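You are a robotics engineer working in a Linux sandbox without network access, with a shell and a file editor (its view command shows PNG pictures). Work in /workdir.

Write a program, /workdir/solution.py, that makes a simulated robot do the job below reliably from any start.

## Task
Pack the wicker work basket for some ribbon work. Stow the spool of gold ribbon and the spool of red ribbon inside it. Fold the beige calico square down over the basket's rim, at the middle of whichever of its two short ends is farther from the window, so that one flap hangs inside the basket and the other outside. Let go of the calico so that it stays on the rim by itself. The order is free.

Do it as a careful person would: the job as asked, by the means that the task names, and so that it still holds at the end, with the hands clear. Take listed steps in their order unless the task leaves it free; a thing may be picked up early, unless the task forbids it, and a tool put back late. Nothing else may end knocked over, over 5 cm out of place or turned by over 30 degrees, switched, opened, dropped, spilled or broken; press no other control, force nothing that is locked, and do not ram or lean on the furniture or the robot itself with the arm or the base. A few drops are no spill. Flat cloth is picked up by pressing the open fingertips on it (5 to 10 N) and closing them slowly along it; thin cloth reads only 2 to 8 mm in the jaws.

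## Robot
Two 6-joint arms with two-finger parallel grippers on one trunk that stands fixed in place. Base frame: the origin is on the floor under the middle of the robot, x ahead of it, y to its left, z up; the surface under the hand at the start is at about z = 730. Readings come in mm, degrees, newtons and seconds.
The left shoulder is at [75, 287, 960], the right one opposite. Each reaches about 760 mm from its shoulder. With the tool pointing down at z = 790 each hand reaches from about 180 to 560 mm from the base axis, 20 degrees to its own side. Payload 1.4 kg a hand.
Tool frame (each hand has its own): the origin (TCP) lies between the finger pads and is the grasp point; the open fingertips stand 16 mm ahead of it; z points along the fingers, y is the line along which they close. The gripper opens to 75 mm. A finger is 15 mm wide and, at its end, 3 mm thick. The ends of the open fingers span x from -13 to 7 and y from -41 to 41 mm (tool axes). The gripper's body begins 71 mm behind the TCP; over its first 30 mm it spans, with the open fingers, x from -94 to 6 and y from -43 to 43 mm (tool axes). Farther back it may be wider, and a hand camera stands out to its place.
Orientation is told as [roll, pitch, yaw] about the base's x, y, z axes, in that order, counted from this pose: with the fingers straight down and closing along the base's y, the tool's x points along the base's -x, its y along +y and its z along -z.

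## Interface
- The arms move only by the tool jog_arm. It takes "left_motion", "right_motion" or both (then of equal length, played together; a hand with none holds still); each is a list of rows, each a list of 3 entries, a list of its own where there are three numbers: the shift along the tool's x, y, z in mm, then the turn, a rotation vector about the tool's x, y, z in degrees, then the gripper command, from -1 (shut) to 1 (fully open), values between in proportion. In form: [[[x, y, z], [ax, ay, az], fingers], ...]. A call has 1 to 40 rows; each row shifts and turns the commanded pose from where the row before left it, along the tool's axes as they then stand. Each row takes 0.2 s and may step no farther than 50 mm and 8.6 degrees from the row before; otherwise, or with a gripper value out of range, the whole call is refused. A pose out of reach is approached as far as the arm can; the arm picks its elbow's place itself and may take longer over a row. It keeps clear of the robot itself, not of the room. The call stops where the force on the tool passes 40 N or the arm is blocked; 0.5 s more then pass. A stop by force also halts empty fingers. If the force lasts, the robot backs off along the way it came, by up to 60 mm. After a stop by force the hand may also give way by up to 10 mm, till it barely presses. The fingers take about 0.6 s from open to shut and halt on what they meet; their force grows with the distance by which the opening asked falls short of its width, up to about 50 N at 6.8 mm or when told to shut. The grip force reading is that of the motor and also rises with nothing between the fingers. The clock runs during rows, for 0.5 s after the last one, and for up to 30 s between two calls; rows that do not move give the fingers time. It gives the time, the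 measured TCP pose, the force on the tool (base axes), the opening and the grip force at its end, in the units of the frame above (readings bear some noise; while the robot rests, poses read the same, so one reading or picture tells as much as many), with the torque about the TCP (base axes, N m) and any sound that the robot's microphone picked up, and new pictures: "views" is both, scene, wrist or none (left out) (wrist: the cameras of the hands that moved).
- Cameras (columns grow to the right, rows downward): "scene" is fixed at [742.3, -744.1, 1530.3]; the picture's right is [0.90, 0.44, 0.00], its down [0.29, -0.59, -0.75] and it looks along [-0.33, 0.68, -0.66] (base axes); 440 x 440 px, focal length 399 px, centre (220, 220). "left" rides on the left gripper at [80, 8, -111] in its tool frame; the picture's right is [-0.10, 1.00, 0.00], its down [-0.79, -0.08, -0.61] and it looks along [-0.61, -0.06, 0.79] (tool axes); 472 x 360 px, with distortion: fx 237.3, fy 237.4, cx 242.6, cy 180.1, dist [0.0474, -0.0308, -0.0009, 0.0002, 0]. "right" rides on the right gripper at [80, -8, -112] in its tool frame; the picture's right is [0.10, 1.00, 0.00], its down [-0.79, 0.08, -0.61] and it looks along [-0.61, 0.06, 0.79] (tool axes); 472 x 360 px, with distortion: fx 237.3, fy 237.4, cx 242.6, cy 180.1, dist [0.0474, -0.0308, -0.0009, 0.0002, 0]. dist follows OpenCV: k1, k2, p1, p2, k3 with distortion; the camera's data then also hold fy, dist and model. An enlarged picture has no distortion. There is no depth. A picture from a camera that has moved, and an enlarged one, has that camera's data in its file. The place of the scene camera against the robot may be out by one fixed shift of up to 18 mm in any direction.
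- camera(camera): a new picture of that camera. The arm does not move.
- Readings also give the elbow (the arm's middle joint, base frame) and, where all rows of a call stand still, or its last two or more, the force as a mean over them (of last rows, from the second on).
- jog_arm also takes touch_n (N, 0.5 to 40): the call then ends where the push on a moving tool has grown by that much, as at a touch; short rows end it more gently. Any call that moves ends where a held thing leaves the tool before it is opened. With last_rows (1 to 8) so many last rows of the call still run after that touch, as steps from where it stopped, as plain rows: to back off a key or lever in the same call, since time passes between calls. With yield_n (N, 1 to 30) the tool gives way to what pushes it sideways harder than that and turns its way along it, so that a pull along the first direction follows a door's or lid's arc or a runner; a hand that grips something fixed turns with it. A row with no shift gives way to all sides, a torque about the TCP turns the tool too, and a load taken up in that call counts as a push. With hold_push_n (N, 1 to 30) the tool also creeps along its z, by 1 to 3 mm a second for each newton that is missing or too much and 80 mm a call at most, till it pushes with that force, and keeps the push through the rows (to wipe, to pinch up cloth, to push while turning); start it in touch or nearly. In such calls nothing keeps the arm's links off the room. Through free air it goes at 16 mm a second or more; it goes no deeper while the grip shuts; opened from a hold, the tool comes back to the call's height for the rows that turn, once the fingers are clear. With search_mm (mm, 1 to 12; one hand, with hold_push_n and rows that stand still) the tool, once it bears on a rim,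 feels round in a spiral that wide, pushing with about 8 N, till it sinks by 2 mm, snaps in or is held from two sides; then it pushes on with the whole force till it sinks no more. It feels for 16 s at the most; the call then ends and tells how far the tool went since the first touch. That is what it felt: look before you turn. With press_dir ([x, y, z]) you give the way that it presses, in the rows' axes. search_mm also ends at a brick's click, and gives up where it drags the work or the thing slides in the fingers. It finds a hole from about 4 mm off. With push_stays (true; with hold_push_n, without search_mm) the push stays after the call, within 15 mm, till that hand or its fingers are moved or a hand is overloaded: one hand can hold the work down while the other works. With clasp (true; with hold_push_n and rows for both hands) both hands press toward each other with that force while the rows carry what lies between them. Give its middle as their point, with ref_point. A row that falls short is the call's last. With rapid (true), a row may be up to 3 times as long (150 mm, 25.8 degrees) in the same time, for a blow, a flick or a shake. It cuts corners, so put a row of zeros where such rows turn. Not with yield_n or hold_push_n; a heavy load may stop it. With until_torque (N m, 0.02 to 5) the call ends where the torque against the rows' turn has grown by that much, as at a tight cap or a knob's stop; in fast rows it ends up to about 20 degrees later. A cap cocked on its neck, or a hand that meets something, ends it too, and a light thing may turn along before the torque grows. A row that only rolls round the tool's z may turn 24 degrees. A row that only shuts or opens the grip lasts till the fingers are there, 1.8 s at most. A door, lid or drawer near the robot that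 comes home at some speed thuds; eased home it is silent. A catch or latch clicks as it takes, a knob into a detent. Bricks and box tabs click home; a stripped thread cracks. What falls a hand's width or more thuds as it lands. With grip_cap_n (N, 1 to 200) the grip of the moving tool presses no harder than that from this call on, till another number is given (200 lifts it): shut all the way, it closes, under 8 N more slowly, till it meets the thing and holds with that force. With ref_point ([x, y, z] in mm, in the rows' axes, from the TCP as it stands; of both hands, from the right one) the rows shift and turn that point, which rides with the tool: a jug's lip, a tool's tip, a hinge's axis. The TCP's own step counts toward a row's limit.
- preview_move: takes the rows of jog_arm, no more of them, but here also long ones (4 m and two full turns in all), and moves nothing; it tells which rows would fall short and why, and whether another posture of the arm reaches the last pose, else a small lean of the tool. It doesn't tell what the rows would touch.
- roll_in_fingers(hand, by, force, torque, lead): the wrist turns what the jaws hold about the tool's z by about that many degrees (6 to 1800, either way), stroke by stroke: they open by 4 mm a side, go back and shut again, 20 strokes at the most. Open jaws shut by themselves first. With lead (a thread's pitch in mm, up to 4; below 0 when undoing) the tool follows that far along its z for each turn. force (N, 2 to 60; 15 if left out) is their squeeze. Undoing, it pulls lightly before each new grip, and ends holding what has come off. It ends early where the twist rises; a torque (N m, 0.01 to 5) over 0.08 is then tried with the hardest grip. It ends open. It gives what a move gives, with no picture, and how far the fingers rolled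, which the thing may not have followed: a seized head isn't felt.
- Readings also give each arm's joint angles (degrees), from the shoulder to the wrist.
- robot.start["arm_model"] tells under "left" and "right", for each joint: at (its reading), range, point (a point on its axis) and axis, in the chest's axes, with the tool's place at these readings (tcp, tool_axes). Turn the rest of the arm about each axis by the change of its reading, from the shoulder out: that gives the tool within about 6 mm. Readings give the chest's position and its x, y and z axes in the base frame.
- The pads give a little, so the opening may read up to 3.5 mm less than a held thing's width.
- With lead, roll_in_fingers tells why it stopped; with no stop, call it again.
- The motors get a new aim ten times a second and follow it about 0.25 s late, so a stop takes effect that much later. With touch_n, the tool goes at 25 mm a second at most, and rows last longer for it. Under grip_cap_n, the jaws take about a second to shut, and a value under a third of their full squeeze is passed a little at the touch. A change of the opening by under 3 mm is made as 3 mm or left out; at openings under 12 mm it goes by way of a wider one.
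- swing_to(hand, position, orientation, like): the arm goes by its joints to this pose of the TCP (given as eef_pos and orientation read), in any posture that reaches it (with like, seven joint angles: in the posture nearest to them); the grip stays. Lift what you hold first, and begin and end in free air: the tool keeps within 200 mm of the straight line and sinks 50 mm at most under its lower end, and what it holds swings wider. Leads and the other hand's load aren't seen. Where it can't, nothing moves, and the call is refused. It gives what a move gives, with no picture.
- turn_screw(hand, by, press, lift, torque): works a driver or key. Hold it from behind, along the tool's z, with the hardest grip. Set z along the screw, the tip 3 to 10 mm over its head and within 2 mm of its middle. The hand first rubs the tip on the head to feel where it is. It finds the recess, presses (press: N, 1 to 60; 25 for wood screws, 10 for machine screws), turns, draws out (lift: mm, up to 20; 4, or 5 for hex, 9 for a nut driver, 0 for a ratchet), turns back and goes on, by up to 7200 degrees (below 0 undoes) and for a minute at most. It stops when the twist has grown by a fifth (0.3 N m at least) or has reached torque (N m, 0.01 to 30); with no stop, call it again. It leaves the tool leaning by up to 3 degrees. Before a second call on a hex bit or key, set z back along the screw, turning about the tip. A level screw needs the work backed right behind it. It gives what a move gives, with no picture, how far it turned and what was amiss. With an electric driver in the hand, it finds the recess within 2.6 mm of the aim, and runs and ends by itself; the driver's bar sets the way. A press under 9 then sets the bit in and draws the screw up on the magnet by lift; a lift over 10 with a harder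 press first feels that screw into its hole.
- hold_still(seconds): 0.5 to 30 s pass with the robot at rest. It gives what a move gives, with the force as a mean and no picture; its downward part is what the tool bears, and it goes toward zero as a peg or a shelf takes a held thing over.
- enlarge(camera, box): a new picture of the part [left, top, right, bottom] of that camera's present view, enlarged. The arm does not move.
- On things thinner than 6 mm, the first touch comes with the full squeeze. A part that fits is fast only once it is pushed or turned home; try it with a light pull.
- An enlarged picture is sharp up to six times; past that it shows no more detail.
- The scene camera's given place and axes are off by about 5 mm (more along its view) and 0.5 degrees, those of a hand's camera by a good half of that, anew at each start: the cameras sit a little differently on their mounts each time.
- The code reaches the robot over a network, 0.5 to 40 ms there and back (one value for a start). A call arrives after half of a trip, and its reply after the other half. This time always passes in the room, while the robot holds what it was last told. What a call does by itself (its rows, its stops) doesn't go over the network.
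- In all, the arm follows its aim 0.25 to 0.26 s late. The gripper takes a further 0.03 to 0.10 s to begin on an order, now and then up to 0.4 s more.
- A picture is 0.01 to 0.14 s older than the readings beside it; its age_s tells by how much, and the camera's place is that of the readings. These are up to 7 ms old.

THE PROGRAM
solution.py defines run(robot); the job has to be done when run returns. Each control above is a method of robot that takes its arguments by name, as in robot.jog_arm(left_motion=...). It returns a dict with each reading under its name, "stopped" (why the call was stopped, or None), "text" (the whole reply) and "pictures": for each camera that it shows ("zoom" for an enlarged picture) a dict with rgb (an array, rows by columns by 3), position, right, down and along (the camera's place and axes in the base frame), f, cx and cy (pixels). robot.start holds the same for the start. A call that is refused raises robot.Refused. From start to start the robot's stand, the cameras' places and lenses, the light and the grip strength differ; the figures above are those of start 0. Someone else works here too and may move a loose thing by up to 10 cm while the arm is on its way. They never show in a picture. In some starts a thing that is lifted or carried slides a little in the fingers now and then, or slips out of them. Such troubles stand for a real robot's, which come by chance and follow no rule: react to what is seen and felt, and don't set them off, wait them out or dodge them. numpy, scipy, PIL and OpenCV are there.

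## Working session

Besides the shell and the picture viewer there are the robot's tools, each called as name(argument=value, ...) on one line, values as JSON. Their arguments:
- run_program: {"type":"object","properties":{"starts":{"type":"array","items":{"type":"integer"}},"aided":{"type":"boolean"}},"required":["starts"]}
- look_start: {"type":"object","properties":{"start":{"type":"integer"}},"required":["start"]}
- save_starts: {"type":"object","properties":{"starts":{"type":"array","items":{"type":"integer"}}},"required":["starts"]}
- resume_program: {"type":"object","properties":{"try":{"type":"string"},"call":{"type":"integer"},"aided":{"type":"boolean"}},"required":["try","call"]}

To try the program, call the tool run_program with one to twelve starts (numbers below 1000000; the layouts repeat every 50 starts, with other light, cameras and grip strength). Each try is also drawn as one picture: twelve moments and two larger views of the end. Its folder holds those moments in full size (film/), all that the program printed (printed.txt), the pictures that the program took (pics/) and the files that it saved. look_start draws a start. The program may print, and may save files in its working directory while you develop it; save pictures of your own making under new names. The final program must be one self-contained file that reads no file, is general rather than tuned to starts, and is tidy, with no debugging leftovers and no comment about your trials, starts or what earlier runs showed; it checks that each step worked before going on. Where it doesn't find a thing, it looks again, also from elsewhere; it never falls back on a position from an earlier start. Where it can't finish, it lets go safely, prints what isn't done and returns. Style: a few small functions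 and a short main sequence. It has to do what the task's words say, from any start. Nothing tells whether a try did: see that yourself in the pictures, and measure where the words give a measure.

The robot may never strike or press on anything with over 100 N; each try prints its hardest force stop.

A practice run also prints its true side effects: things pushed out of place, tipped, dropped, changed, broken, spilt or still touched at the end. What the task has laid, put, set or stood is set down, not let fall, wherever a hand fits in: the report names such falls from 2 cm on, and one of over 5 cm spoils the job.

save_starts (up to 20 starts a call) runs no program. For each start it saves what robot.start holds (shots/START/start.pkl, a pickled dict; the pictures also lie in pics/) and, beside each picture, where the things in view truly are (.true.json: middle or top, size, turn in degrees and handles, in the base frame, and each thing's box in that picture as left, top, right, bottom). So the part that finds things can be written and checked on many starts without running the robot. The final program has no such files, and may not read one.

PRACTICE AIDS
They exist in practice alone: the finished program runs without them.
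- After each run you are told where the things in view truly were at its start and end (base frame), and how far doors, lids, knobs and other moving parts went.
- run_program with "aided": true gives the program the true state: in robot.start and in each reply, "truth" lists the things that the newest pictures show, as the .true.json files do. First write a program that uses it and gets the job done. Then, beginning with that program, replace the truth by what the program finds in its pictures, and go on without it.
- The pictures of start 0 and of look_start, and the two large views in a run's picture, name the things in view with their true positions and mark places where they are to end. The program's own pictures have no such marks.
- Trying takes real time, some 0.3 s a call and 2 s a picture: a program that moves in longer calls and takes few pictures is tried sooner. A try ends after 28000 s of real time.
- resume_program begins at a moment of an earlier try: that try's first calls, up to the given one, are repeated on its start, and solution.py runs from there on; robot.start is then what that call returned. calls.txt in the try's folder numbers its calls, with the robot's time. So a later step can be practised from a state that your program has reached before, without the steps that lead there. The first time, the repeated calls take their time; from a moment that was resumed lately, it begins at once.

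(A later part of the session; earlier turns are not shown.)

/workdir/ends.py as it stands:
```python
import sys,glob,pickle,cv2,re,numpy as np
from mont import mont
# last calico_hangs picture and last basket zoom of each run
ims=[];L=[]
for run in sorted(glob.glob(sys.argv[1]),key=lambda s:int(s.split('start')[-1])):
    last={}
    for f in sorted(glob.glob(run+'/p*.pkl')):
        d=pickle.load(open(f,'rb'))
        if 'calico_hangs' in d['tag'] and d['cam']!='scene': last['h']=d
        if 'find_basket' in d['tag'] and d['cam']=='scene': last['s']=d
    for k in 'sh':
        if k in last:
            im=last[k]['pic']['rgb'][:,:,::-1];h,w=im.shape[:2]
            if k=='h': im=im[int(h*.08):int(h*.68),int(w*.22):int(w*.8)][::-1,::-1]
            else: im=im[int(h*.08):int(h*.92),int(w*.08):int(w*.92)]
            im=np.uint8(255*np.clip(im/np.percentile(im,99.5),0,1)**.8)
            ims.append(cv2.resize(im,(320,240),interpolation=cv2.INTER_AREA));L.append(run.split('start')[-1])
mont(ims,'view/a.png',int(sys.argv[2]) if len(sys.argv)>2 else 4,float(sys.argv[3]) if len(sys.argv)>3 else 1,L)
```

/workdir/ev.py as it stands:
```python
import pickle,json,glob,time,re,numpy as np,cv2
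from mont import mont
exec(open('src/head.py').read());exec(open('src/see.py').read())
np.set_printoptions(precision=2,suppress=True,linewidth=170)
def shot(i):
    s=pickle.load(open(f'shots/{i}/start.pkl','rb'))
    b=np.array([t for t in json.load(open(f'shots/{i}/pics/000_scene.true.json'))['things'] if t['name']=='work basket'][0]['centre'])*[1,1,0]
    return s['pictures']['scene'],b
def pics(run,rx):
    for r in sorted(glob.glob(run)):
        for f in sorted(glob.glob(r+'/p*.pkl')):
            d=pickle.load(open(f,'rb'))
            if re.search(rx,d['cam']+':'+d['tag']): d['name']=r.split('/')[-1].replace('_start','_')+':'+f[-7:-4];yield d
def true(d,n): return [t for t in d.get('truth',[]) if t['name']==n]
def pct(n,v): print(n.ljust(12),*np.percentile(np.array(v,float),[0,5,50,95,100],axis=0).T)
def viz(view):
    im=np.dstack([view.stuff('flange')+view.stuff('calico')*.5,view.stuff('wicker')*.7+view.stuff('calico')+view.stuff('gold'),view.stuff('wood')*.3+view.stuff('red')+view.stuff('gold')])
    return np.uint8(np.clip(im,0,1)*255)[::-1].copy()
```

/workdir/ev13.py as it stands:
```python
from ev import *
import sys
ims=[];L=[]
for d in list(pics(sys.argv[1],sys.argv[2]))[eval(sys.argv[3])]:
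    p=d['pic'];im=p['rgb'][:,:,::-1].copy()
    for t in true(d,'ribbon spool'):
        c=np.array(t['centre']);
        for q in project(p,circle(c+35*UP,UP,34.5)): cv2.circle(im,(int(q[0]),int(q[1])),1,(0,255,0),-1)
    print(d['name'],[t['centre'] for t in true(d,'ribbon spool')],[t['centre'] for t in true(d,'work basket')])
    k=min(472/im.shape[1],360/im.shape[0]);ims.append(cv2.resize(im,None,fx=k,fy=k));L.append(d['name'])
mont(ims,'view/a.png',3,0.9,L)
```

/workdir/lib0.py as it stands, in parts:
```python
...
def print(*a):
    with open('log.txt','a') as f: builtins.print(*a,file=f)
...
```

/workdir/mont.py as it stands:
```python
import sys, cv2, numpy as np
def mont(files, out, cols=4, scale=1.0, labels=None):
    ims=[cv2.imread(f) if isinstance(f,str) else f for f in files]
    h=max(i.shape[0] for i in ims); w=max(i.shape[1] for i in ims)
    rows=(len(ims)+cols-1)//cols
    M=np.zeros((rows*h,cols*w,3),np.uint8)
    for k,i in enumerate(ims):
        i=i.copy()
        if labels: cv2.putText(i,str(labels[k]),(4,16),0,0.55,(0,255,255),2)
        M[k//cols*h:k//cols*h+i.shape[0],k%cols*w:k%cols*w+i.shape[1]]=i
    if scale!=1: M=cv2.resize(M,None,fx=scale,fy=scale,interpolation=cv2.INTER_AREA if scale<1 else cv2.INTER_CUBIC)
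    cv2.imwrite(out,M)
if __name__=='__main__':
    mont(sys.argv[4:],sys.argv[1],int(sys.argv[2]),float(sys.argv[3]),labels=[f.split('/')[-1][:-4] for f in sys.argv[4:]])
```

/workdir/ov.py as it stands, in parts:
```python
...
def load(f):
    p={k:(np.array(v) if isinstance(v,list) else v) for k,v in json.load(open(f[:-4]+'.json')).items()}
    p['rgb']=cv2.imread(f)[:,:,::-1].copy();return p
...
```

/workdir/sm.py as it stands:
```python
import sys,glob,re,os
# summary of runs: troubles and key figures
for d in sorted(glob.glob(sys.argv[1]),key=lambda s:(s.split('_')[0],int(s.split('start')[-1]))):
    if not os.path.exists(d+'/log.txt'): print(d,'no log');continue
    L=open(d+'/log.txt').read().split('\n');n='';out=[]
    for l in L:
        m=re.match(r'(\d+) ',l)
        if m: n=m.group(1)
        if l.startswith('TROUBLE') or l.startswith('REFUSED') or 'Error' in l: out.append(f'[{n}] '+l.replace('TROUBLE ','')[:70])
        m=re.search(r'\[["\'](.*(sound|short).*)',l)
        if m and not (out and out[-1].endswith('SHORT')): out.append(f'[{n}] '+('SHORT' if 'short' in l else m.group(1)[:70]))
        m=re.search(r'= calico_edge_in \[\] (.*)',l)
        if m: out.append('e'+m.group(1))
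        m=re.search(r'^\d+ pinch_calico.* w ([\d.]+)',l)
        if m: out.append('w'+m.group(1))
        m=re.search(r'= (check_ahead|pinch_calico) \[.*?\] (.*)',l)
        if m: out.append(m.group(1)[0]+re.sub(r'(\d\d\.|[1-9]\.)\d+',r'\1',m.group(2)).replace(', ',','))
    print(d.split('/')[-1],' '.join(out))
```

run_program(starts=[2,3,15,19,21,22,23,24], aided=true)

```text
start 2: the program ran to its end; ended at 205 s after 147 calls; force stops 0; side effects: none; picture: runs/020_start2/film.png
truly, at the start (base frame, mm): ribbon spool middle [556.0, -193.0, 765.0], turned 32.0 degrees; work basket middle [655.0, 60.0, 775.0], turned 0.0 degrees; ribbon spool middle [590.0, -85.0, 765.0], turned -90.0 degrees; calico square middle [360.0, 101.0, 731.0], its own corners [[254.0, 201.0, 731.0], [256.0, 7.0, 732.0], [453.0, 8.0, 733.0], [451.0, 201.0, 732.0]], 100% lying open; woven pouch middle [343.0, -447.0, 747.0]; dotted lining middle [315.0, -578.0, 733.0], its own corners [[217.0, -512.0, 733.0], [318.0, -690.0, 734.0], [403.0, -621.0, 736.0], [323.0, -489.0, 746.0]], 100% lying open; gold strap end middle [320.0, -338.0, 732.0]; gold strap middle [434.0, -352.0, 760.0]; woven pouch middle [415.0, -326.0, 748.0]; flowered ribbon end middle [501.0, -518.0, 734.0]; flowered ribbon middle [564.0, -533.0, 734.0]; leather tag middle [555.0, 244.0, 731.0], turned -82.0 degrees; gold ribbon middle [477.0, -208.0, 731.0]; crochet hook middle [510.0, -166.0, 732.0], turned -90.0 degrees
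truly, at the end (base frame, mm): ribbon spool middle [610.0, 73.0, 774.0], turned 32.0 degrees; work basket middle [655.0, 55.0, 775.0], turned -2.0 degrees; ribbon spool middle [667.0, 33.0, 773.0], turned -50.0 degrees; calico square middle [514.0, 51.0, 786.0], its own corners [[470.0, 135.0, 731.0], [503.0, -21.0, 737.0], [556.0, -9.0, 739.0], [496.0, 110.0, 820.0]], 22% lying open; dotted lining middle [315.0, -578.0, 733.0], its own corners [[217.0, -512.0, 733.0], [318.0, -690.0, 734.0], [403.0, -621.0, 736.0], [323.0, -489.0, 746.0]], 100% lying open; woven pouch middle [343.0, -447.0, 747.0]; pressing board middle [375.0, 490.0, 741.0], turned -90.0 degrees; gold strap end middle [320.0, -338.0, 732.0]; sponge middle [-110.0, 690.0, 816.0]; gold strap middle [434.0, -352.0, 760.0]; iron heat dial middle [400.0, 840.0, 817.0], turned to 0.0 degrees (shut 0.0, open 270.0); flowered ribbon end middle [501.0, -518.0, 734.0]; woven pouch middle [415.0, -326.0, 747.0]; iron middle [385.0, 840.0, 814.0], turned 0.0 degrees; heatproof iron rest middle [385.0, 840.0, 734.0], turned -90.0 degrees
truly, parts that move: iron heat dial turns from 0 (shut) to 270 (open) degrees: 0 at the start, 0 to 0 on the way, 0 at the end; eyelet press lever turns from 0 (shut) to 40 (open) degrees: -0 at the start, -0 to -0 on the way, -0 at the end
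done: calico on the rim
done: gold spool in the basket
done: red spool in the basket
done: basket back in its place

start 3: the program ran to its end; ended at 246 s after 183 calls; force stops 0; side effects: none; picture: runs/020_start3/film.png
truly, at the start (base frame, mm): ribbon spool middle [506.0, -93.0, 765.0], turned 32.0 degrees; work basket middle [605.0, 160.0, 775.0], turned 0.0 degrees; ribbon spool middle [540.0, 15.0, 765.0], turned -90.0 degrees; calico square middle [310.0, 201.0, 731.0], its own corners [[204.0, 301.0, 731.0], [206.0, 107.0, 732.0], [403.0, 108.0, 733.0], [401.0, 301.0, 732.0]], 100% lying open; woven pouch middle [293.0, -347.0, 747.0]; dotted lining middle [265.0, -478.0, 733.0], its own corners [[167.0, -412.0, 733.0], [268.0, -590.0, 734.0], [353.0, -521.0, 736.0], [273.0, -389.0, 746.0]], 100% lying open; gold strap middle [384.0, -252.0, 760.0]; flowered ribbon end middle [451.0, -418.0, 734.0]; gold strap end middle [270.0, -238.0, 732.0]; woven pouch middle [365.0, -226.0, 748.0]; flowered ribbon middle [514.0, -433.0, 734.0]; leather tag middle [505.0, 344.0, 731.0], turned -82.0 degrees; binder clip arm middle [534.0, -584.0, 741.0], turned to -0.0 degrees (shut 0.0, open 34.0); crochet hook middle [460.0, -66.0, 732.0], turned -90.0 degrees; binder clip middle [537.0, -584.0, 735.0], turned -98.0 degrees; gold ribbon middle [427.0, -108.0, 731.0]
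truly, at the end (base frame, mm): ribbon spool middle [609.0, 170.0, 774.0], turned 52.0 degrees; work basket middle [606.0, 182.0, 775.0], turned -5.0 degrees; ribbon spool middle [537.0, 213.0, 773.0], turned -62.0 degrees; calico square middle [469.0, 195.0, 784.0], its own corners [[468.0, 246.0, 741.0], [417.0, 144.0, 731.0], [474.0, 150.0, 748.0], [503.0, 267.0, 738.0]], 30% lying open; dotted lining middle [265.0, -478.0, 733.0], its own corners [[167.0, -412.0, 733.0], [268.0, -590.0, 734.0], [353.0, -521.0, 736.0], [273.0, -389.0, 746.0]], 100% lying open; pressing board middle [325.0, 590.0, 741.0], turned -90.0 degrees; woven pouch middle [293.0, -347.0, 747.0]; flowered ribbon end middle [451.0, -417.0, 734.0]; gold strap end middle [270.0, -238.0, 732.0]; gold strap middle [384.0, -252.0, 760.0]; binder clip arm middle [534.0, -584.0, 741.0], turned to -0.0 degrees (shut 0.0, open 34.0); flowered ribbon middle [514.0, -433.0, 734.0]; binder clip middle [537.0, -584.0, 735.0], turned -98.0 degrees; leather tag middle [505.0, 344.0, 731.0], turned -82.0 degrees; woven pouch middle [365.0, -226.0, 747.0]; unfinished pouch middle [507.0, -740.0, 742.0]
truly, parts that move: binder clip arm turns from 0 (shut) to 34 (open) degrees: -0 at the start, -0 to -0 on the way, -0 at the end; eyelet press lever turns from 0 (shut) to 40 (open) degrees: -0 at the start, -0 to -0 on the way, -0 at the end; eyelet press ram slides from 0 (shut) to 22 (open) mm: -0 at the start, -0 to -0 on the way, -0 at the end; row counter row key slides from 0 (shut) to 3 (open) mm: -0 at the start, -0 to -0 on the way, -0 at the end
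done: calico on the rim
done: gold spool in the basket
done: red spool in the basket
done: basket back in its place

start 15: the program ran to its end; ended at 202 s after 146 calls; force stops 0; side effects: none; picture: runs/020_start15/film.png
truly, at the start (base frame, mm): ribbon spool middle [506.0, -93.0, 765.0], turned 32.0 degrees; work basket middle [605.0, 160.0, 775.0], turned 0.0 degrees; ribbon spool middle [540.0, 15.0, 765.0], turned -90.0 degrees; calico square middle [310.0, 201.0, 731.0], its own corners [[204.0, 301.0, 731.0], [206.0, 107.0, 732.0], [403.0, 108.0, 733.0], [401.0, 301.0, 732.0]], 100% lying open; woven pouch middle [293.0, -347.0, 747.0]; dotted lining middle [265.0, -478.0, 733.0], its own corners [[167.0, -412.0, 733.0], [268.0, -590.0, 734.0], [353.0, -521.0, 736.0], [273.0, -389.0, 746.0]], 100% lying open; flowered ribbon end middle [451.0, -418.0, 734.0]; gold strap middle [384.0, -252.0, 760.0]; gold strap end middle [270.0, -238.0, 732.0]; woven pouch middle [365.0, -226.0, 748.0]; flowered ribbon middle [514.0, -433.0, 734.0]; binder clip arm middle [534.0, -584.0, 741.0], turned to -0.0 degrees (shut 0.0, open 34.0); crochet hook middle [460.0, -66.0, 732.0], turned -90.0 degrees; leather tag middle [505.0, 344.0, 731.0], turned -82.0 degrees; gold ribbon middle [427.0, -108.0, 731.0]; leather tag middle [557.0, 340.0, 731.0], turned -91.0 degrees
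truly, at the end (base frame, mm): ribbon spool middle [636.0, 123.0, 773.0], turned 72.0 degrees; work basket middle [602.0, 159.0, 775.0], turned -1.0 degrees; ribbon spool middle [541.0, 194.0, 773.0], turned -92.0 degrees; calico square middle [461.0, 147.0, 780.0], its own corners [[467.0, 156.0, 731.0], [448.0, 73.0, 731.0], [490.0, 86.0, 739.0], [477.0, 139.0, 751.0]], 19% lying open; dotted lining middle [265.0, -478.0, 733.0], its own corners [[167.0, -412.0, 733.0], [268.0, -590.0, 734.0], [353.0, -521.0, 736.0], [273.0, -389.0, 746.0]], 100% lying open; pressing board middle [325.0, 590.0, 741.0], turned -90.0 degrees; woven pouch middle [293.0, -347.0, 747.0]; flowered ribbon end middle [451.0, -417.0, 734.0]; gold strap end middle [270.0, -238.0, 732.0]; binder clip arm middle [534.0, -584.0, 741.0], turned to -0.0 degrees (shut 0.0, open 34.0); flowered ribbon middle [514.0, -433.0, 734.0]; gold strap middle [384.0, -252.0, 760.0]; unfinished pouch middle [507.0, -740.0, 742.0]
truly, parts that move: binder clip arm turns from 0 (shut) to 34 (open) degrees: -0 at the start, -0 to -0 on the way, -0 at the end; eyelet press lever turns from 0 (shut) to 40 (open) degrees: -0 at the start, -0 to -0 on the way, -0 at the end
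done: calico on the rim
done: gold spool in the basket
done: red spool in the basket
done: basket back in its place

start 19: the program ran to its end; ended at 206 s after 145 calls; force stops 0; side effects: none; picture: runs/020_start19/film.png
truly, at the start (base frame, mm): ribbon spool middle [556.0, -143.0, 765.0], turned 32.0 degrees; work basket middle [655.0, 110.0, 775.0], turned 0.0 degrees; ribbon spool middle [590.0, -35.0, 765.0], turned -90.0 degrees; calico square middle [360.0, 151.0, 731.0], its own corners [[254.0, 251.0, 731.0], [256.0, 57.0, 732.0], [453.0, 58.0, 733.0], [451.0, 251.0, 732.0]], 100% lying open; woven pouch middle [343.0, -397.0, 747.0]; dotted lining middle [315.0, -528.0, 733.0], its own corners [[217.0, -462.0, 733.0], [318.0, -640.0, 734.0], [403.0, -571.0, 736.0], [323.0, -439.0, 746.0]], 100% lying open; gold strap end middle [320.0, -288.0, 732.0]; gold strap middle [434.0, -302.0, 760.0]; woven pouch middle [415.0, -276.0, 748.0]; flowered ribbon end middle [501.0, -468.0, 734.0]; flowered ribbon middle [564.0, -483.0, 734.0]; leather tag middle [555.0, 294.0, 731.0], turned -82.0 degrees; leather tag middle [607.0, 290.0, 731.0], turned -91.0 degrees; gold ribbon middle [477.0, -158.0, 731.0]
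truly, at the end (base frame, mm): ribbon spool middle [652.0, 161.0, 774.0], turned 64.0 degrees; work basket middle [655.0, 127.0, 775.0], turned 7.0 degrees; ribbon spool middle [670.0, 102.0, 773.0], turned -81.0 degrees; calico square middle [520.0, 102.0, 783.0], its own corners [[474.0, 145.0, 731.0], [506.0, 25.0, 731.0], [563.0, 36.0, 740.0], [516.0, 162.0, 813.0]], 22% lying open; dotted lining middle [315.0, -528.0, 733.0], its own corners [[217.0, -462.0, 733.0], [318.0, -640.0, 734.0], [403.0, -571.0, 736.0], [323.0, -439.0, 746.0]], 100% lying open; pressing board middle [375.0, 540.0, 741.0], turned -90.0 degrees; woven pouch middle [343.0, -397.0, 747.0]; gold strap end middle [320.0, -288.0, 732.0]; sponge middle [-110.0, 740.0, 816.0]; flowered ribbon end middle [501.0, -468.0, 734.0]; gold strap middle [434.0, -302.0, 760.0]; woven pouch middle [415.0, -276.0, 747.0]; iron heat dial middle [400.0, 890.0, 817.0], turned to 0.0 degrees (shut 0.0, open 270.0)
truly, parts that move: iron heat dial turns from 0 (shut) to 270 (open) degrees: 0 at the start, 0 to 0 on the way, 0 at the end; eyelet press lever turns from 0 (shut) to 40 (open) degrees: -0 at the start, -0 to -0 on the way, -0 at the end
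done: calico on the rim
done: gold spool in the basket
done: red spool in the basket
done: basket back in its place

start 21: the program ran to its end; ended at 211 s after 163 calls; force stops 0; side effects: none; picture: runs/020_start21/film.png
truly, at the start (base frame, mm): ribbon spool middle [506.0, -93.0, 765.0], turned 32.0 degrees; work basket middle [605.0, 160.0, 775.0], turned 0.0 degrees; ribbon spool middle [540.0, 15.0, 765.0], turned -90.0 degrees; calico square middle [310.0, 201.0, 731.0], its own corners [[204.0, 301.0, 731.0], [206.0, 107.0, 732.0], [403.0, 108.0, 733.0], [401.0, 301.0, 732.0]], 100% lying open; woven pouch middle [293.0, -347.0, 747.0]; dotted lining middle [265.0, -478.0, 733.0], its own corners [[167.0, -412.0, 733.0], [268.0, -590.0, 734.0], [353.0, -521.0, 736.0], [273.0, -389.0, 746.0]], 100% lying open; gold strap middle [384.0, -252.0, 760.0]; flowered ribbon end middle [451.0, -418.0, 734.0]; gold strap end middle [270.0, -238.0, 732.0]; woven pouch middle [365.0, -226.0, 748.0]; flowered ribbon middle [514.0, -433.0, 734.0]; leather tag middle [505.0, 344.0, 731.0], turned -82.0 degrees; crochet hook middle [460.0, -66.0, 732.0], turned -90.0 degrees; gold ribbon middle [427.0, -108.0, 731.0]; leather tag middle [557.0, 340.0, 731.0], turned -91.0 degrees; sparkly teal yarn hank middle [594.0, -276.0, 734.0]
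truly, at the end (base frame, mm): ribbon spool middle [644.0, 151.0, 773.0], turned 79.0 degrees; work basket middle [612.0, 170.0, 775.0], turned 3.0 degrees; ribbon spool middle [566.0, 197.0, 773.0], turned -53.0 degrees; calico square middle [458.0, 162.0, 779.0], its own corners [[441.0, 244.0, 731.0], [406.0, 89.0, 732.0], [480.0, 133.0, 777.0], [485.0, 181.0, 772.0]], 33% lying open; dotted lining middle [265.0, -478.0, 733.0], its own corners [[167.0, -412.0, 733.0], [268.0, -590.0, 734.0], [353.0, -521.0, 736.0], [273.0, -389.0, 746.0]], 100% lying open; pressing board middle [325.0, 590.0, 741.0], turned -90.0 degrees; woven pouch middle [293.0, -347.0, 747.0]; flowered ribbon end middle [451.0, -417.0, 734.0]; gold strap end middle [270.0, -238.0, 732.0]; gold strap middle [384.0, -252.0, 760.0]; binder clip arm middle [534.0, -584.0, 741.0], turned to -0.0 degrees (shut 0.0, open 34.0); flowered ribbon middle [514.0, -433.0, 734.0]; woven pouch middle [365.0, -226.0, 747.0]
truly, parts that move: eyelet press lever turns from 0 (shut) to 40 (open) degrees: -0 at the start, -0 to -0 on the way, -0 at the end; row counter row key slides from 0 (shut) to 3 (open) mm: -0 at the start, -0 to -0 on the way, -0 at the end; eyelet press ram slides from 0 (shut) to 22 (open) mm: -0 at the start, -0 to -0 on the way, -0 at the end; binder clip arm turns from 0 (shut) to 34 (open) degrees: -0 at the start, -0 to -0 on the way, -0 at the end
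done: calico on the rim
done: gold spool in the basket
done: red spool in the basket
done: basket back in its place

start 22: the program ran to its end; ended at 266 s after 182 calls; force stops 0; side effects: none; picture: runs/020_start22/film.png
truly, at the start (base frame, mm): ribbon spool middle [606.0, -143.0, 765.0], turned 32.0 degrees; work basket middle [705.0, 110.0, 775.0], turned 0.0 degrees; ribbon spool middle [640.0, -35.0, 765.0], turned -90.0 degrees; calico square middle [410.0, 151.0, 731.0], its own corners [[304.0, 251.0, 731.0], [306.0, 57.0, 732.0], [503.0, 58.0, 733.0], [501.0, 251.0, 732.0]], 100% lying open; woven pouch middle [393.0, -397.0, 747.0]; dotted lining middle [365.0, -528.0, 733.0], its own corners [[267.0, -462.0, 733.0], [368.0, -640.0, 734.0], [453.0, -571.0, 736.0], [373.0, -439.0, 746.0]], 100% lying open; gold strap end middle [370.0, -288.0, 732.0]; gold strap middle [484.0, -302.0, 760.0]; woven pouch middle [465.0, -276.0, 748.0]; flowered ribbon end middle [551.0, -468.0, 734.0]; flowered ribbon middle [614.0, -483.0, 734.0]; leather tag middle [605.0, 294.0, 731.0], turned -82.0 degrees
truly, at the end (base frame, mm): ribbon spool middle [741.0, 61.0, 774.0], turned 64.0 degrees; work basket middle [697.0, 105.0, 775.0], turned 0.0 degrees; ribbon spool middle [639.0, 134.0, 773.0], turned -63.0 degrees; calico square middle [560.0, 113.0, 779.0], its own corners [[557.0, 179.0, 731.0], [534.0, 32.0, 731.0], [597.0, 27.0, 741.0], [573.0, 154.0, 739.0]], 29% lying open; dotted lining middle [365.0, -528.0, 733.0], its own corners [[267.0, -462.0, 733.0], [368.0, -640.0, 734.0], [453.0, -571.0, 736.0], [373.0, -439.0, 746.0]], 100% lying open; pressing board middle [425.0, 540.0, 741.0], turned -90.0 degrees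; woven pouch middle [393.0, -397.0, 747.0]; gold strap end middle [370.0, -288.0, 732.0]
done: calico on the rim
done: gold spool in the basket
done: red spool in the basket
done: basket back in its place

start 23: the program ran to its end; ended at 428 s after 310 calls; force stops 0; side effects: none; picture: runs/020_start23/film.png
truly, at the start (base frame, mm): ribbon spool middle [556.0, -93.0, 765.0], turned 32.0 degrees; work basket middle [655.0, 160.0, 775.0], turned 0.0 degrees; ribbon spool middle [590.0, 15.0, 765.0], turned -90.0 degrees; calico square middle [360.0, 201.0, 731.0], its own corners [[254.0, 301.0, 731.0], [256.0, 107.0, 732.0], [453.0, 108.0, 733.0], [451.0, 301.0, 732.0]], 100% lying open; woven pouch middle [343.0, -347.0, 747.0]; dotted lining middle [315.0, -478.0, 733.0], its own corners [[217.0, -412.0, 733.0], [318.0, -590.0, 734.0], [403.0, -521.0, 736.0], [323.0, -389.0, 746.0]], 100% lying open; gold strap end middle [320.0, -238.0, 732.0]; gold strap middle [434.0, -252.0, 760.0]; flowered ribbon end middle [501.0, -418.0, 734.0]; woven pouch middle [415.0, -226.0, 748.0]; flowered ribbon middle [564.0, -433.0, 734.0]; crochet hook middle [510.0, -66.0, 732.0], turned -90.0 degrees; leather tag middle [555.0, 344.0, 731.0], turned -82.0 degrees; gold ribbon middle [477.0, -108.0, 731.0]
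truly, at the end (base frame, mm): ribbon spool middle [617.0, 192.0, 774.0], turned 62.0 degrees; work basket middle [661.0, 154.0, 775.0], turned 1.0 degrees; ribbon spool middle [593.0, -15.0, 765.0], turned -79.0 degrees; calico square middle [521.0, 155.0, 779.0], its own corners [[473.0, 220.0, 731.0], [529.0, 79.0, 731.0], [554.0, 74.0, 748.0], [540.0, 228.0, 751.0]], 28% lying open; dotted lining middle [315.0, -478.0, 733.0], its own corners [[217.0, -412.0, 733.0], [318.0, -590.0, 734.0], [403.0, -521.0, 736.0], [323.0, -389.0, 746.0]], 100% lying open; pressing board middle [375.0, 590.0, 741.0], turned -90.0 degrees; woven pouch middle [343.0, -347.0, 747.0]; gold strap end middle [320.0, -238.0, 732.0]; flowered ribbon end middle [501.0, -418.0, 734.0]
done: calico on the rim
done: gold spool in the basket
NOT DONE: red spool in the basket: no spool stands where it was seen
done: basket back in its place

start 24: the program ran to its end; ended at 528 s after 378 calls; force stops 0; side effects: none; picture: runs/020_start24/film.png
truly, at the start (base frame, mm): ribbon spool middle [606.0, -193.0, 765.0], turned 32.0 degrees; work basket middle [705.0, 60.0, 775.0], turned 0.0 degrees; ribbon spool middle [640.0, -85.0, 765.0], turned -90.0 degrees; calico square middle [410.0, 101.0, 731.0], its own corners [[304.0, 201.0, 731.0], [306.0, 7.0, 732.0], [503.0, 8.0, 733.0], [501.0, 201.0, 732.0]], 100% lying open; woven pouch middle [393.0, -447.0, 747.0]; dotted lining middle [365.0, -578.0, 733.0], its own corners [[267.0, -512.0, 733.0], [368.0, -690.0, 734.0], [453.0, -621.0, 736.0], [373.0, -489.0, 746.0]], 100% lying open; gold strap end middle [370.0, -338.0, 732.0]; gold strap middle [484.0, -352.0, 760.0]; woven pouch middle [465.0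, -326.0, 748.0]; flowered ribbon end middle [551.0, -517.0, 734.0]
truly, at the end (base frame, mm): ribbon spool middle [721.0, 90.0, 774.0], turned 54.0 degrees; work basket middle [704.0, 75.0, 775.0], turned 2.0 degrees; ribbon spool middle [756.0, 37.0, 773.0], turned -83.0 degrees; calico square middle [564.0, 56.0, 786.0], its own corners [[537.0, 93.0, 731.0], [554.0, -2.0, 731.0], [600.0, -6.0, 742.0], [546.0, 118.0, 826.0]], 21% lying open; dotted lining middle [365.0, -578.0, 733.0], its own corners [[267.0, -512.0, 733.0], [368.0, -690.0, 734.0], [453.0, -621.0, 736.0], [373.0, -489.0, 746.0]], 100% lying open; sponge middle [-60.0, 690.0, 816.0]; woven pouch middle [393.0, -447.0, 747.0]; pressing board middle [425.0, 490.0, 741.0], turned -90.0 degrees; gold strap end middle [371.0, -338.0, 732.0]; spray bottle middle [-50.0, 880.0, 935.0], turned -90.0 degrees; gold strap middle [484.0, -352.0, 760.0]; iron heat dial middle [450.0, 840.0, 817.0], turned to 0.0 degrees (shut 0.0, open 270.0); woven pouch middle [465.0, -326.0, 747.0]; flowered ribbon end middle [551.0, -517.0, 734.0]
truly, parts that move: iron heat dial turns from 0 (shut) to 270 (open) degrees: 0 at the start, 0 to 0 on the way, 0 at the end; eyelet press ram slides from 0 (shut) to 22 (open) mm: -0 at the start, -0 to -0 on the way, -0 at the end; eyelet press lever turns from 0 (shut) to 40 (open) degrees: -0 at the start, -0 to -0 on the way, -0 at the end
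NOT DONE: calico on the rim: the calico is not to be seen
done: gold spool in the basket
done: red spool in the basket
done: basket back in its place
```

```bash
cd /workdir && python3 sm.py 'runs/020_*' | cut -c1-700; python3 ends.py 'runs/020_*' 4 0.9
```

```text
020_start2 e56 e46 w1.7 p120. c[0.595,-33.,-3.,0.401,4.,-0.881,-1.] c[0.664,-26.,-2.,0.477,3.,1.,-0.598]
020_start3 e47 w1.6 p145. c[0.036,57.,-6.,0,57.,-6.,-57.] c[0.499,51.,-2.,0.569,-9.,2.,1.]
020_start15 e51 e45 w1.8 p147. c[0.637,-23.,3.,0.474,-0.78,4.,2.] c[0.474,-78.,-0.306,0.411,-2.,-8.,1.]
020_start19 e47 w5.2 p151. c[0.117,0.177,32.,0,0.177,32.,-40.] c[0.218,6.,0.455,0,6.,0.455,-38.]
020_start21 e51 e45 w1.6 p105. c[0.629,-9.,-7.,0.403,0.766,-6.,-0.892] [107] the hand has met something c[0.773,-9.,-3.,0.454,1.,-4.,-1.]
020_start22 e55 e44 w1.5 p169. c[0.744,-3.,1.,0.576,-0.983,1.,-0.451] [113] the spool has moved c[0.285,2.,0.988,0.307,-48.,-2.,6.]
020_start23 e56 e46 w1.8 p77. c[0.131,-9.,25.,0,-9.,25.,-26.] [95] stopped in row 4 (left hand): the arm was blocked; the commanded pose  [116] the hand has met something c[0.24,-20.,9.,0,-20.,9.,-26.] [158] no spool stands where it was seen [174] no spool stands where it was seen [195] no spool stands where it was seen [211] no spool stands where it was seen [232] no spool stands where it was seen [253] no spool stands where it was seen [269] no spool stands where it was seen [285] no spool stands where it was seen
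020_start24 e45 w4.5 p123. [46] the calico does not hang on the rim [75] the calico is not to be seen [104] the calico is not to be seen [133] the calico is not to be seen [162] the calico is not to be seen [191] the calico is not to be seen c[0.61,1.,9.,0.505,0.657,4.,1.] c[0.373,4.,0.477,0.336,-2.,0.809,0.02] [320] the calico is not to be seen [349] the calico is not to be seen [378] the calico is not to be seen
```

View /workdir/view/a.png

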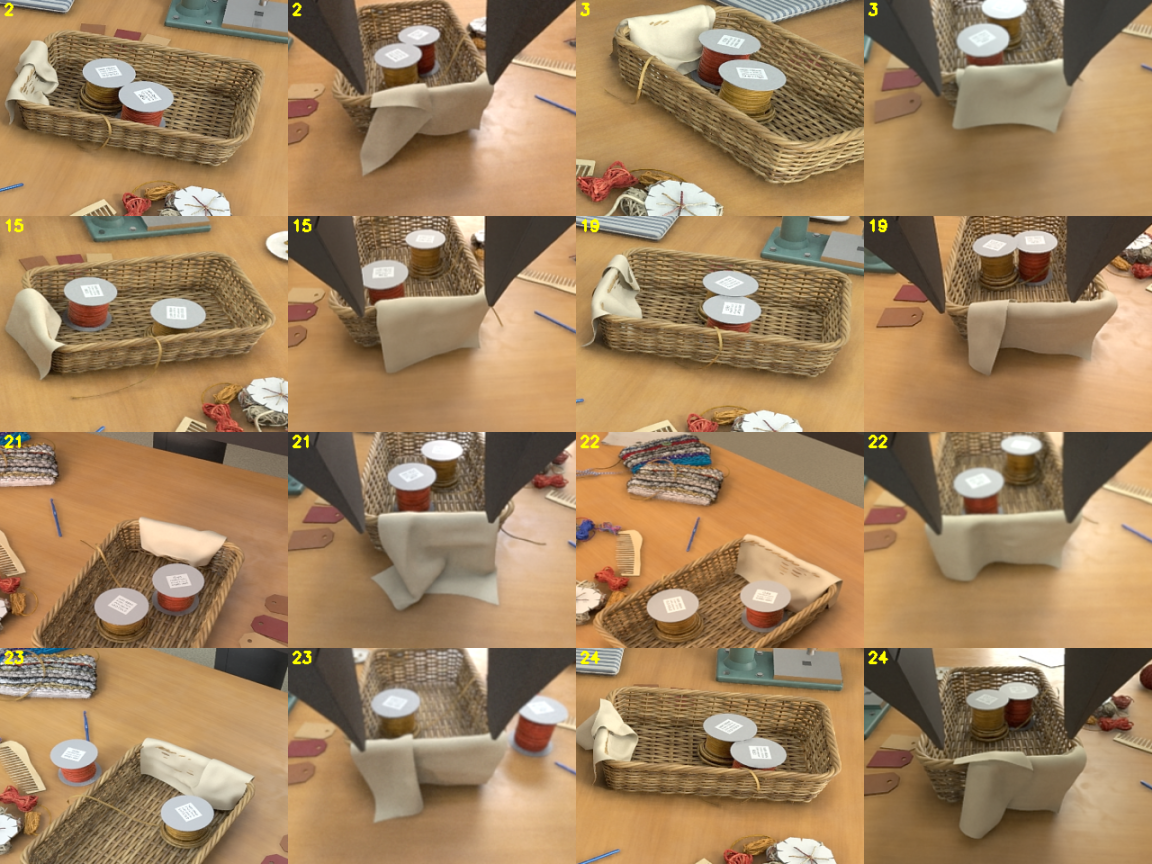

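```bash
cd /workdir && sed -n '/^80 /,/^159 /p' runs/020_start23/log.txt | grep -vE 'pic |basket_in|bare|park' | sed -E 's/<(g|stow_spool|attempt)//g; s/ q \[.*\] / /' | cut -c1-165 | head -70; python3 ev13.py runs/020_start23 '(left|right):.*(sight_spool|check_ahead)' 'slice(2,11)' >/dev/null
```

```text
80 move<arrive<pick_spool l t 108.7 n 10 [524.0, -64.3, 784.0] [0.0, -42.7, -37.9] F [-2.8, 1.0, 2.4] w 74.5 0.1  
81 move<arrive<pick_spool l t 109.4 n 1 [521.5, -61.8, 780.8] [-0.2, -42.0, -37.8] F [-0.2, 0.1, 1.7] w 74.5 0.1  
      = spool_in ['gold'] [0.131, [564.9, -62.4, 765.0], [0.0, 0.0, 1.0]]
      = spool_in ['gold'] [0.131, [564.9, -62.4, 765.0], [0.0, 0.0, 1.0]]
      = check_ahead ['gold'] [0.131, -9.709, 25.411, 0, -9.709, 25.411, -26.903]
83 move<arrive<pick_spool l t 111.2 n 6 [552.8, -86.3, 778.5] [-0.1, -41.6, -37.8] F [-9.2, 7.4, 0.9] w 74.5 0.0  
84 move<arrive<pick_spool l t 111.9 n 1 [556.1, -88.1, 782.5] [-0.1, -42.1, -38.0] F [2.8, -3.0, 0.8] w 74.5 0.1  
85 fingers<pick_spool l t 114.0 n 5 [555.3, -87.7, 780.7] [0.0, -42.0, -38.0] F [-2.6, 1.7, 0.7] w 67.2 14.9  
86 move<pick_spool l t 116.3 n 9 [538.4, -73.4, 881.7] [0.0, -39.2, -38.0] F [0.6, -0.2, -2.6] w 67.5 17.7  
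      = pick_spool ['gold'] [('left', -38, 42, 0, True), [-3.1, -2.4, -8.1]]
      = plan_place ['gold'] [('left', -13, 42, 0, True), [638.2, 168.8, 774.0]]
88 move<arrive<place_spool l t 120.0 n 15 [626.1, 165.9, 904.6] [-1.1, -42.0, -12.3] F [1.1, -1.5, -2.5] w 67.5 16.9  
90 move<arrive<place_spool l t 122.1 n 8 [639.0, 164.8, 832.9] [-0.6, -43.5, -12.3] F [-1.1, 0.4, 2.1] w 67.5 17.3  
91 move<arrive<place_spool l t 123.2 n 3 [633.6, 166.3, 816.6] [0.0, -42.1, -12.9] F [-2.1, 1.2, 0.6] w 67.5 17.5  
92 move<arrive<place_spool l t 124.8 n 5 [648.3, 162.1, 810.7] [-0.4, -46.2, -12.8] F [-1.7, 0.6, 3.1] w 67.5 17.0  
93 move<arrive<place_spool l t 126.2 n 4 [650.1, 162.6, 808.5] [-0.4, -46.7, -12.5] F [-3.3, -0.6, 7.5] w 67.5 17.3  
94 move<arrive<place_spool l t 127.5 n 4 [649.4, 161.4, 808.0] [-0.1, -46.7, -12.8] F [3.9, -1.1, 7.4] w 67.5 17.1  
95 move<arrive<place_spool l t 129.4 n 4 [652.5, 160.7, 810.8] [-0.2, -47.6, -12.9] F [1.3, -0.3, 0.2] w 67.5 17.2 stopped in row 4 (left hand): the arm was blocked;
TROUBLE stopped in row 4 (left hand): the arm was blocked; the commanded pose is now the measured one
96 move<arrive<withdraw l t 137.9 n 40 [543.8, -76.4, 865.3] [-0.6, -40.5, -37.0] F [5.0, -4.6, 2.2] w 67.5 17.3  
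97 move<arrive<withdraw l t 140.2 n 9 [560.5, -91.5, 803.1] [-0.7, -44.2, -37.1] F [0.3, 0.4, 4.0] w 67.5 16.6  
98 move<arrive<withdraw l t 141.4 n 3 [564.8, -92.5, 802.0] [0.3, -45.2, -38.3] F [2.5, -0.9, 6.3] w 67.5 17.2  
99 move<arrive<withdraw l t 142.5 n 3 [564.7, -93.4, 800.5] [0.7, -45.2, -38.5] F [-7.0, 6.1, 9.8] w 67.5 17.3  
100 move<arrive<withdraw l t 143.6 n 3 [565.9, -96.9, 799.4] [0.8, -46.0, -38.7] F [-7.4, 6.0, 10.6] w 67.5 16.6  
101 fingers<withdraw l t 144.7 n 2 [560.8, -94.2, 790.5] [0.6, -44.5, -38.9] F [-3.2, 2.9, 8.0] w 74.9 0.0  
      = spool_in ['gold'] [0.566, [566.9, -106.4, 765.0], [0.0, 0.0, 1.0]]
      = spool_in ['gold'] [0.459, [564.9, -106.4, 765.0], [0.0, 0.0, 1.0]]
      = place_for_packing ['gold'] (602, 116, 'yaw', -3.6)
108 move<travel<sight_spool<pick_spool l t 157.9 n 19 [504.5, -60.1, 909.5] [-0.7, -41.7, -38.2] F [-7.0, 6.7, -1.2] w 74.9 0.1  
109 move<sight_spool<pick_spool l t 159.4 n 5 [544.6, -91.3, 870.0] [0.0, -42.3, -38.9] F [-8.2, 7.2, 0.0] w 74.9 0.0  
      = spool_in ['gold'] [0.473, [562.9, -88.4, 765.0], [0.0, 0.0, 1.0]]
      = flange_in [] [0.724, [569.8, -98.1, 792.4]]
111 move<sight_spool<pick_spool l t 160.3 n 1 [550.5, -85.3, 863.2] [0.5, -42.6, -39.2] F [5.0, -4.8, 1.1] w 74.9 0.1  
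      = spool_in ['gold'] [0.443, [559.8, -80.1, 765.0], [0.0, 0.0, 1.0]]
      = flange_in [] [0.714, [569.9, -95.9, 790.3]]
      = plan_place ['gold'] [('left', -7, 46, 0, True), [552.1, 147.9, 774.0]]
113 move<arrive<pick_spool l t 163.1 n 10 [543.3, -74.7, 797.0] [0.3, -48.2, -38.7] F [1.0, -0.9, 4.2] w 74.9 0.0  
114 move<arrive<pick_spool l t 164.3 n 3 [532.6, -67.8, 771.7] [-0.3, -45.2, -38.1] F [-5.8, 4.5, 1.5] w 74.9 0.1  
115 move<arrive<pick_spool l t 165.2 n 2 [530.3, -65.5, 768.1] [-0.4, -44.2, -37.6] F [4.2, -3.5, -1.9] w 74.9 0.2  
116 move<arrive<pick_spool l t 166.1 n 2 [531.5, -66.0, 769.0] [-0.3, -44.5, -37.5] F [1.0, -0.8, -1.2] w 74.9 0.0  
TROUBLE the hand has met something
      = spool_in ['gold'] [0.54, [565.9, -105.9, 765.0], [0.0, 0.0, 1.0]]
      = spool_in ['gold'] [0.467, [565.9, -105.9, 765.0], [0.0, 0.0, 1.0]]
      = place_for_packing ['gold'] (601, 117, 'yaw', -3.8)
123 move<travel<sight_spool<pick_spool l t 179.7 n 19 [506.9, -56.9, 909.0] [-1.2, -41.5, -37.5] F [-9.2, 8.0, -1.6] w 74.9 0.0  
124 move<sight_spool<pick_spool l t 181.2 n 5 [548.0, -89.4, 871.4] [0.0, -42.3, -38.9] F [-8.4, 7.4, -0.9] w 74.9 0.0  
      = spool_in ['gold'] [0.458, [561.9, -89.9, 765.0], [0.0, 0.0, 1.0]]
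      = flange_in [] [0.729, [569.6, -99.5, 792.0]]
126 move<sight_spool<pick_spool l t 182.1 n 1 [549.7, -88.0, 863.6] [0.3, -42.6, -39.2] F [-1.3, 2.4, 1.9] w 74.9 0.0  
      = spool_in ['gold'] [0.481, [561.6, -85.5, 765.0], [0.0, 0.0, 1.0]]
      = flange_in [] [0.706, [570.5, -97.6, 792.0]]
      = plan_place ['gold'] [('left', -7, 46, 0, True), [551.9, 148.6, 774.0]]
128 move<arrive<pick_spool l t 184.8 n 10 [535.9, -71.0, 781.6] [0.5, -45.8, -38.7] F [-4.3, 3.1, 2.9] w 74.9 0.1  
      = spool_in ['gold'] [0.24, [560.5, -77.6, 765.0], [0.0, 0.0, 1.0]]
      = spool_in ['gold'] [0.24, [560.5, -77.6, 765.0], [0.0, 0.0, 1.0]]
      = check_ahead ['gold'] [0.24, -20.179, 9.633, 0, -20.179, 9.633, -26.971]
130 move<arrive<pick_spool l t 186.6 n 6 [567.7, -94.4, 780.2] [-0.1, -45.9, -37.5] F [-8.4, 6.3, 3.5] w 74.9 0.0  
131 move<arrive<pick_spool l t 187.3 n 1 [570.6, -97.3, 781.0] [0.0, -46.0, -37.8] F [-6.3, 6.6, 1.6] w 74.9 0.0  
132 fingers<pick_spool l t 189.4 n 5 [570.7, -97.2, 781.1] [0.0, -46.1, -37.8] F [-3.3, 2.1, 1.5] w 67.2 12.7  
133 move<pick_spool l t 191.8 n 9 [551.7, -81.5, 878.1] [0.0, -43.1, -37.8] F [1.2, -1.1, -2.0] w 67.2 13.3  
      = pick_spool ['gold'] [('left', -38, 46, 0, True), [4.5, 8.3, -8.0]]
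      = plan_place ['gold'] [('left', -7, 46, 0, True), [551.9, 148.6, 774.0]]
135 move<arrive<place_spool l t 195.2 n 14 [550.5, 153.9, 906.4] [-0.6, -46.0, -7.2] F [3.1, -2.0, -1.0] w 67.2 12.9  
137 move<arrive<place_spool l t 197.4 n 8 [559.6, 154.4, 829.4] [-1.0, -47.5, -6.5] F [-0.3, -0.8, 1.6] w 67.2 13.5  
138 move<arrive<place_spool l t 198.3 n 2 [555.9, 156.0, 817.0] [-0.5, -46.3, -6.8] F [0.1, 0.7, 1.3] w 67.2 13.5  
139 move<arrive<place_spool l t 199.8 n 5 [556.4, 157.2, 788.4] [-0.1, -45.9, -6.8] F [0.2, 0.8, 1.7] w 67.2 13.2  
140 fingers<place_spool l t 201.2 n 3 [557.0, 157.3, 788.8] [-0.1, -46.2, -6.7] F [-0.5, -1.1, 2.6] w 74.9 0.1  
141 move<place_spool l t 203.7 n 10 [509.1, 166.0, 864.9] [0.6, -46.1, -7.4] F [4.9, -1.5, -0.8] w 74.9 0.1  
      = flange_in [] [0.634, [551.2, 156.8, 799.7]]
      = spool_in ['red'] [0.291, [588.0, -18.0, 765.0], [0.0, 0.0, 1.0]]
```

View /workdir/view/a.png

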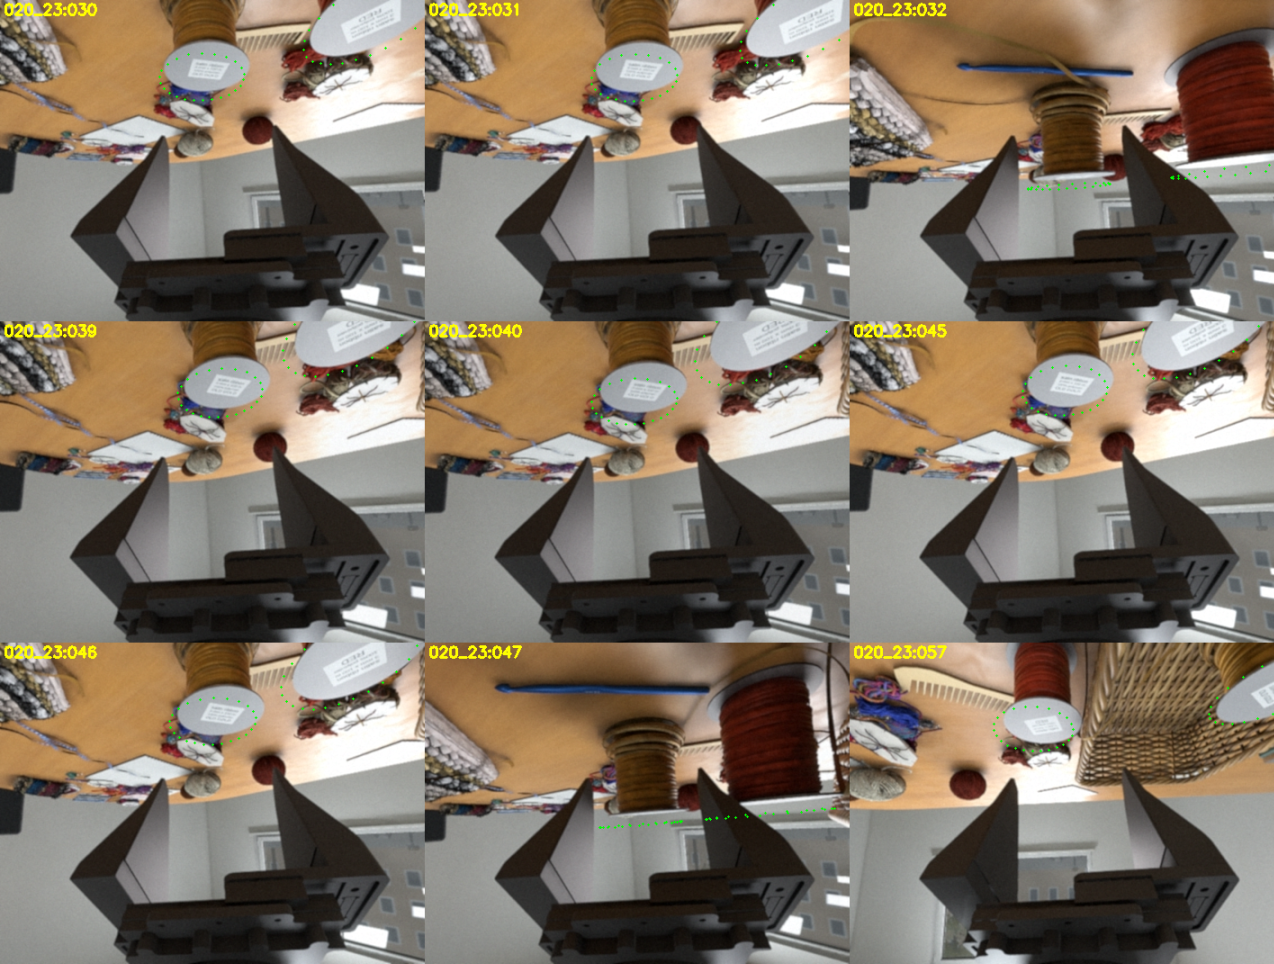

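```bash
cd /workdir && cat > mv.py <<'E'
import sys,glob,pickle,numpy as np
# changes of the true places of spools and basket along a run
for run in sorted(glob.glob(sys.argv[1]),key=lambda s:int(s.split('start')[-1])):
    print(run.split('/')[-1]);last={};lt=''
    for f in sorted(glob.glob(run+'/p*.pkl')):
        d=pickle.load(open(f,'rb'));sp=[t for t in d.get('truth',[]) if t['name'] in('ribbon spool','work basket')]
        for t in sp:
            c=np.array(t['centre']);n='B' if 'basket' in t['name'] else 'S'
            if n=='S' and c[2]>770: continue
            known=last.setdefault(n,[])
            if not any(np.linalg.norm(c-k)<4 for k in known[-3 if n=='S' else -1:]):
                known.append(c)
                if int(f[-7:-4])>2: print('   ',f[-7:-4],n,np.int32(c),'after',lt[:48],'| at',d['tag'][:40])
        lt=d['cam'][0]+':'+d['tag']
E
python3 mv.py 'runs/020_start2*' | head -60; sed -n '/^150 /,/^159 /p' runs/020_start23/log.txt | grep -E '= (spool|flange)|sight' | cut -c1-140
```

```text
020_start2
    028 B [528  78 775] after s:scene<bare_share<_bs2<check_basket<slide_baske | at scene<search<find_basket<slide_basket<br
    045 B [526  74 775] after s:scene<bare_share<_bs2<check_basket<place_spool | at picture<place_spool<stow_spool<attempt
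    049 B [655  55 775] after s:scene<bare_share<_bs2<check_basket<slide_baske | at scene<search<find_basket<slide_basket<re
020_start21
    038 B [608 193 775] after s:scene<bare_share<_bs2<check_basket<slide_baske | at scene<search<find_basket<slide_basket<br
    042 B [605 197 775] after l:picture<sight_spool<pick_spool<g<stow_spool | at scene<search<find_spool<stow_spool<attem
    055 B [612 170 775] after s:scene<bare_share<_bs2<check_basket<slide_baske | at scene<search<find_basket<slide_basket<re
020_start22
    030 B [500 126 775] after s:scene<bare_share<_bs2<check_basket<slide_baske | at scene<search<find_basket<slide_basket<br
    037 B [491 105 775] after s:scene<bare_share<_bs2<check_basket<place_spool | at picture<place_spool<stow_spool<attempt
    049 B [475 145 775] after s:scene<bare_share<_bs2<check_basket<slide_baske | at scene<search<find_basket<slide_basket<br
    060 B [697 105 775] after s:scene<bare_share<_bs2<check_basket<slide_baske | at scene<search<find_basket<slide_basket<re
020_start23
    028 B [625 194 775] after s:scene<bare_share<_bs2<check_basket<slide_baske | at scene<search<find_basket<slide_basket<br
    035 S [ 568 -104  765] after s:scene<bare_share<_bs2<check_basket<place_spool | at scene<search<find_spool<stow_spool<attem
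    035 B [602 117 775] after s:scene<bare_share<_bs2<check_basket<place_spool | at scene<search<find_spool<stow_spool<attem
    035 S [577 -14 765] after s:scene<bare_share<_bs2<check_basket<place_spool | at scene<search<find_spool<stow_spool<attem
    041 S [585 -14 765] after l:picture<sight_spool<pick_spool<g<stow_spool | at scene<search<find_spool<stow_spool<attem
    048 S [593 -15 765] after l:picture<check_ahead<g<pick_spool<g | at scene<bare_share<_bs2<check_basket<place
    124 B [661 154 775] after s:scene<bare_share<_bs2<check_basket<slide_baske | at scene<search<find_basket<slide_basket<re
020_start24
    102 B [504  97 775] after s:scene<bare_share<_bs2<check_basket<slide_baske | at scene<search<find_basket<slide_basket<br
    119 B [503  93 775] after s:scene<bare_share<_bs2<check_basket<place_spool | at picture<place_spool<stow_spool<attempt
    123 B [704  75 775] after s:scene<bare_share<_bs2<check_basket<slide_baske | at scene<search<find_basket<slide_basket<re
      = spool_in ['red'] [0.422, [574.0, -4.0, 765.0], [0.0, 0.0, 1.0]]
154 move<travel<sight_spool<pick_spool l t 221.0 n 18 [512.4, 15.2, 909.6] [-0.2, -37.4, 1.4] F [-6.4, 7.1, -1.4] w 74.9 0.0 q [36, 40, 0, 6
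155 move<sight_spool<pick_spool<g l t 222.5 n 5 [558.6, 12.1, 869.8] [0.1, -38.4, 1.7] F [-4.7, 2.3, 0.7] w 74.9 0.1 q [34, 52, 0, 58, 36, 1
156    pic 57 left picture<sight_spool<pick_spool<g<stow_spool
      = spool_in ['red'] [0.257, [584.0, -6.0, 765.0], [0.0, 0.0, 1.0]]
      = flange_in [] [0.672, [592.6, -6.6, 791.8]]
157 move<sight_spool<pick_spool<g l t 223.7 n 2 [565.1, -0.0, 861.0] [-0.2, -38.2, 1.7] F [3.3, -2.3, 1.4] w 74.9 0.0 q [34, 56, 0, 52, 38, 
158    pic 58 left picture<sight_spool<pick_spool<g<stow_spool
      = spool_in ['red'] [0.225, [584.6, -8.6, 765.0], [0.0, 0.0, 1.0]]
```

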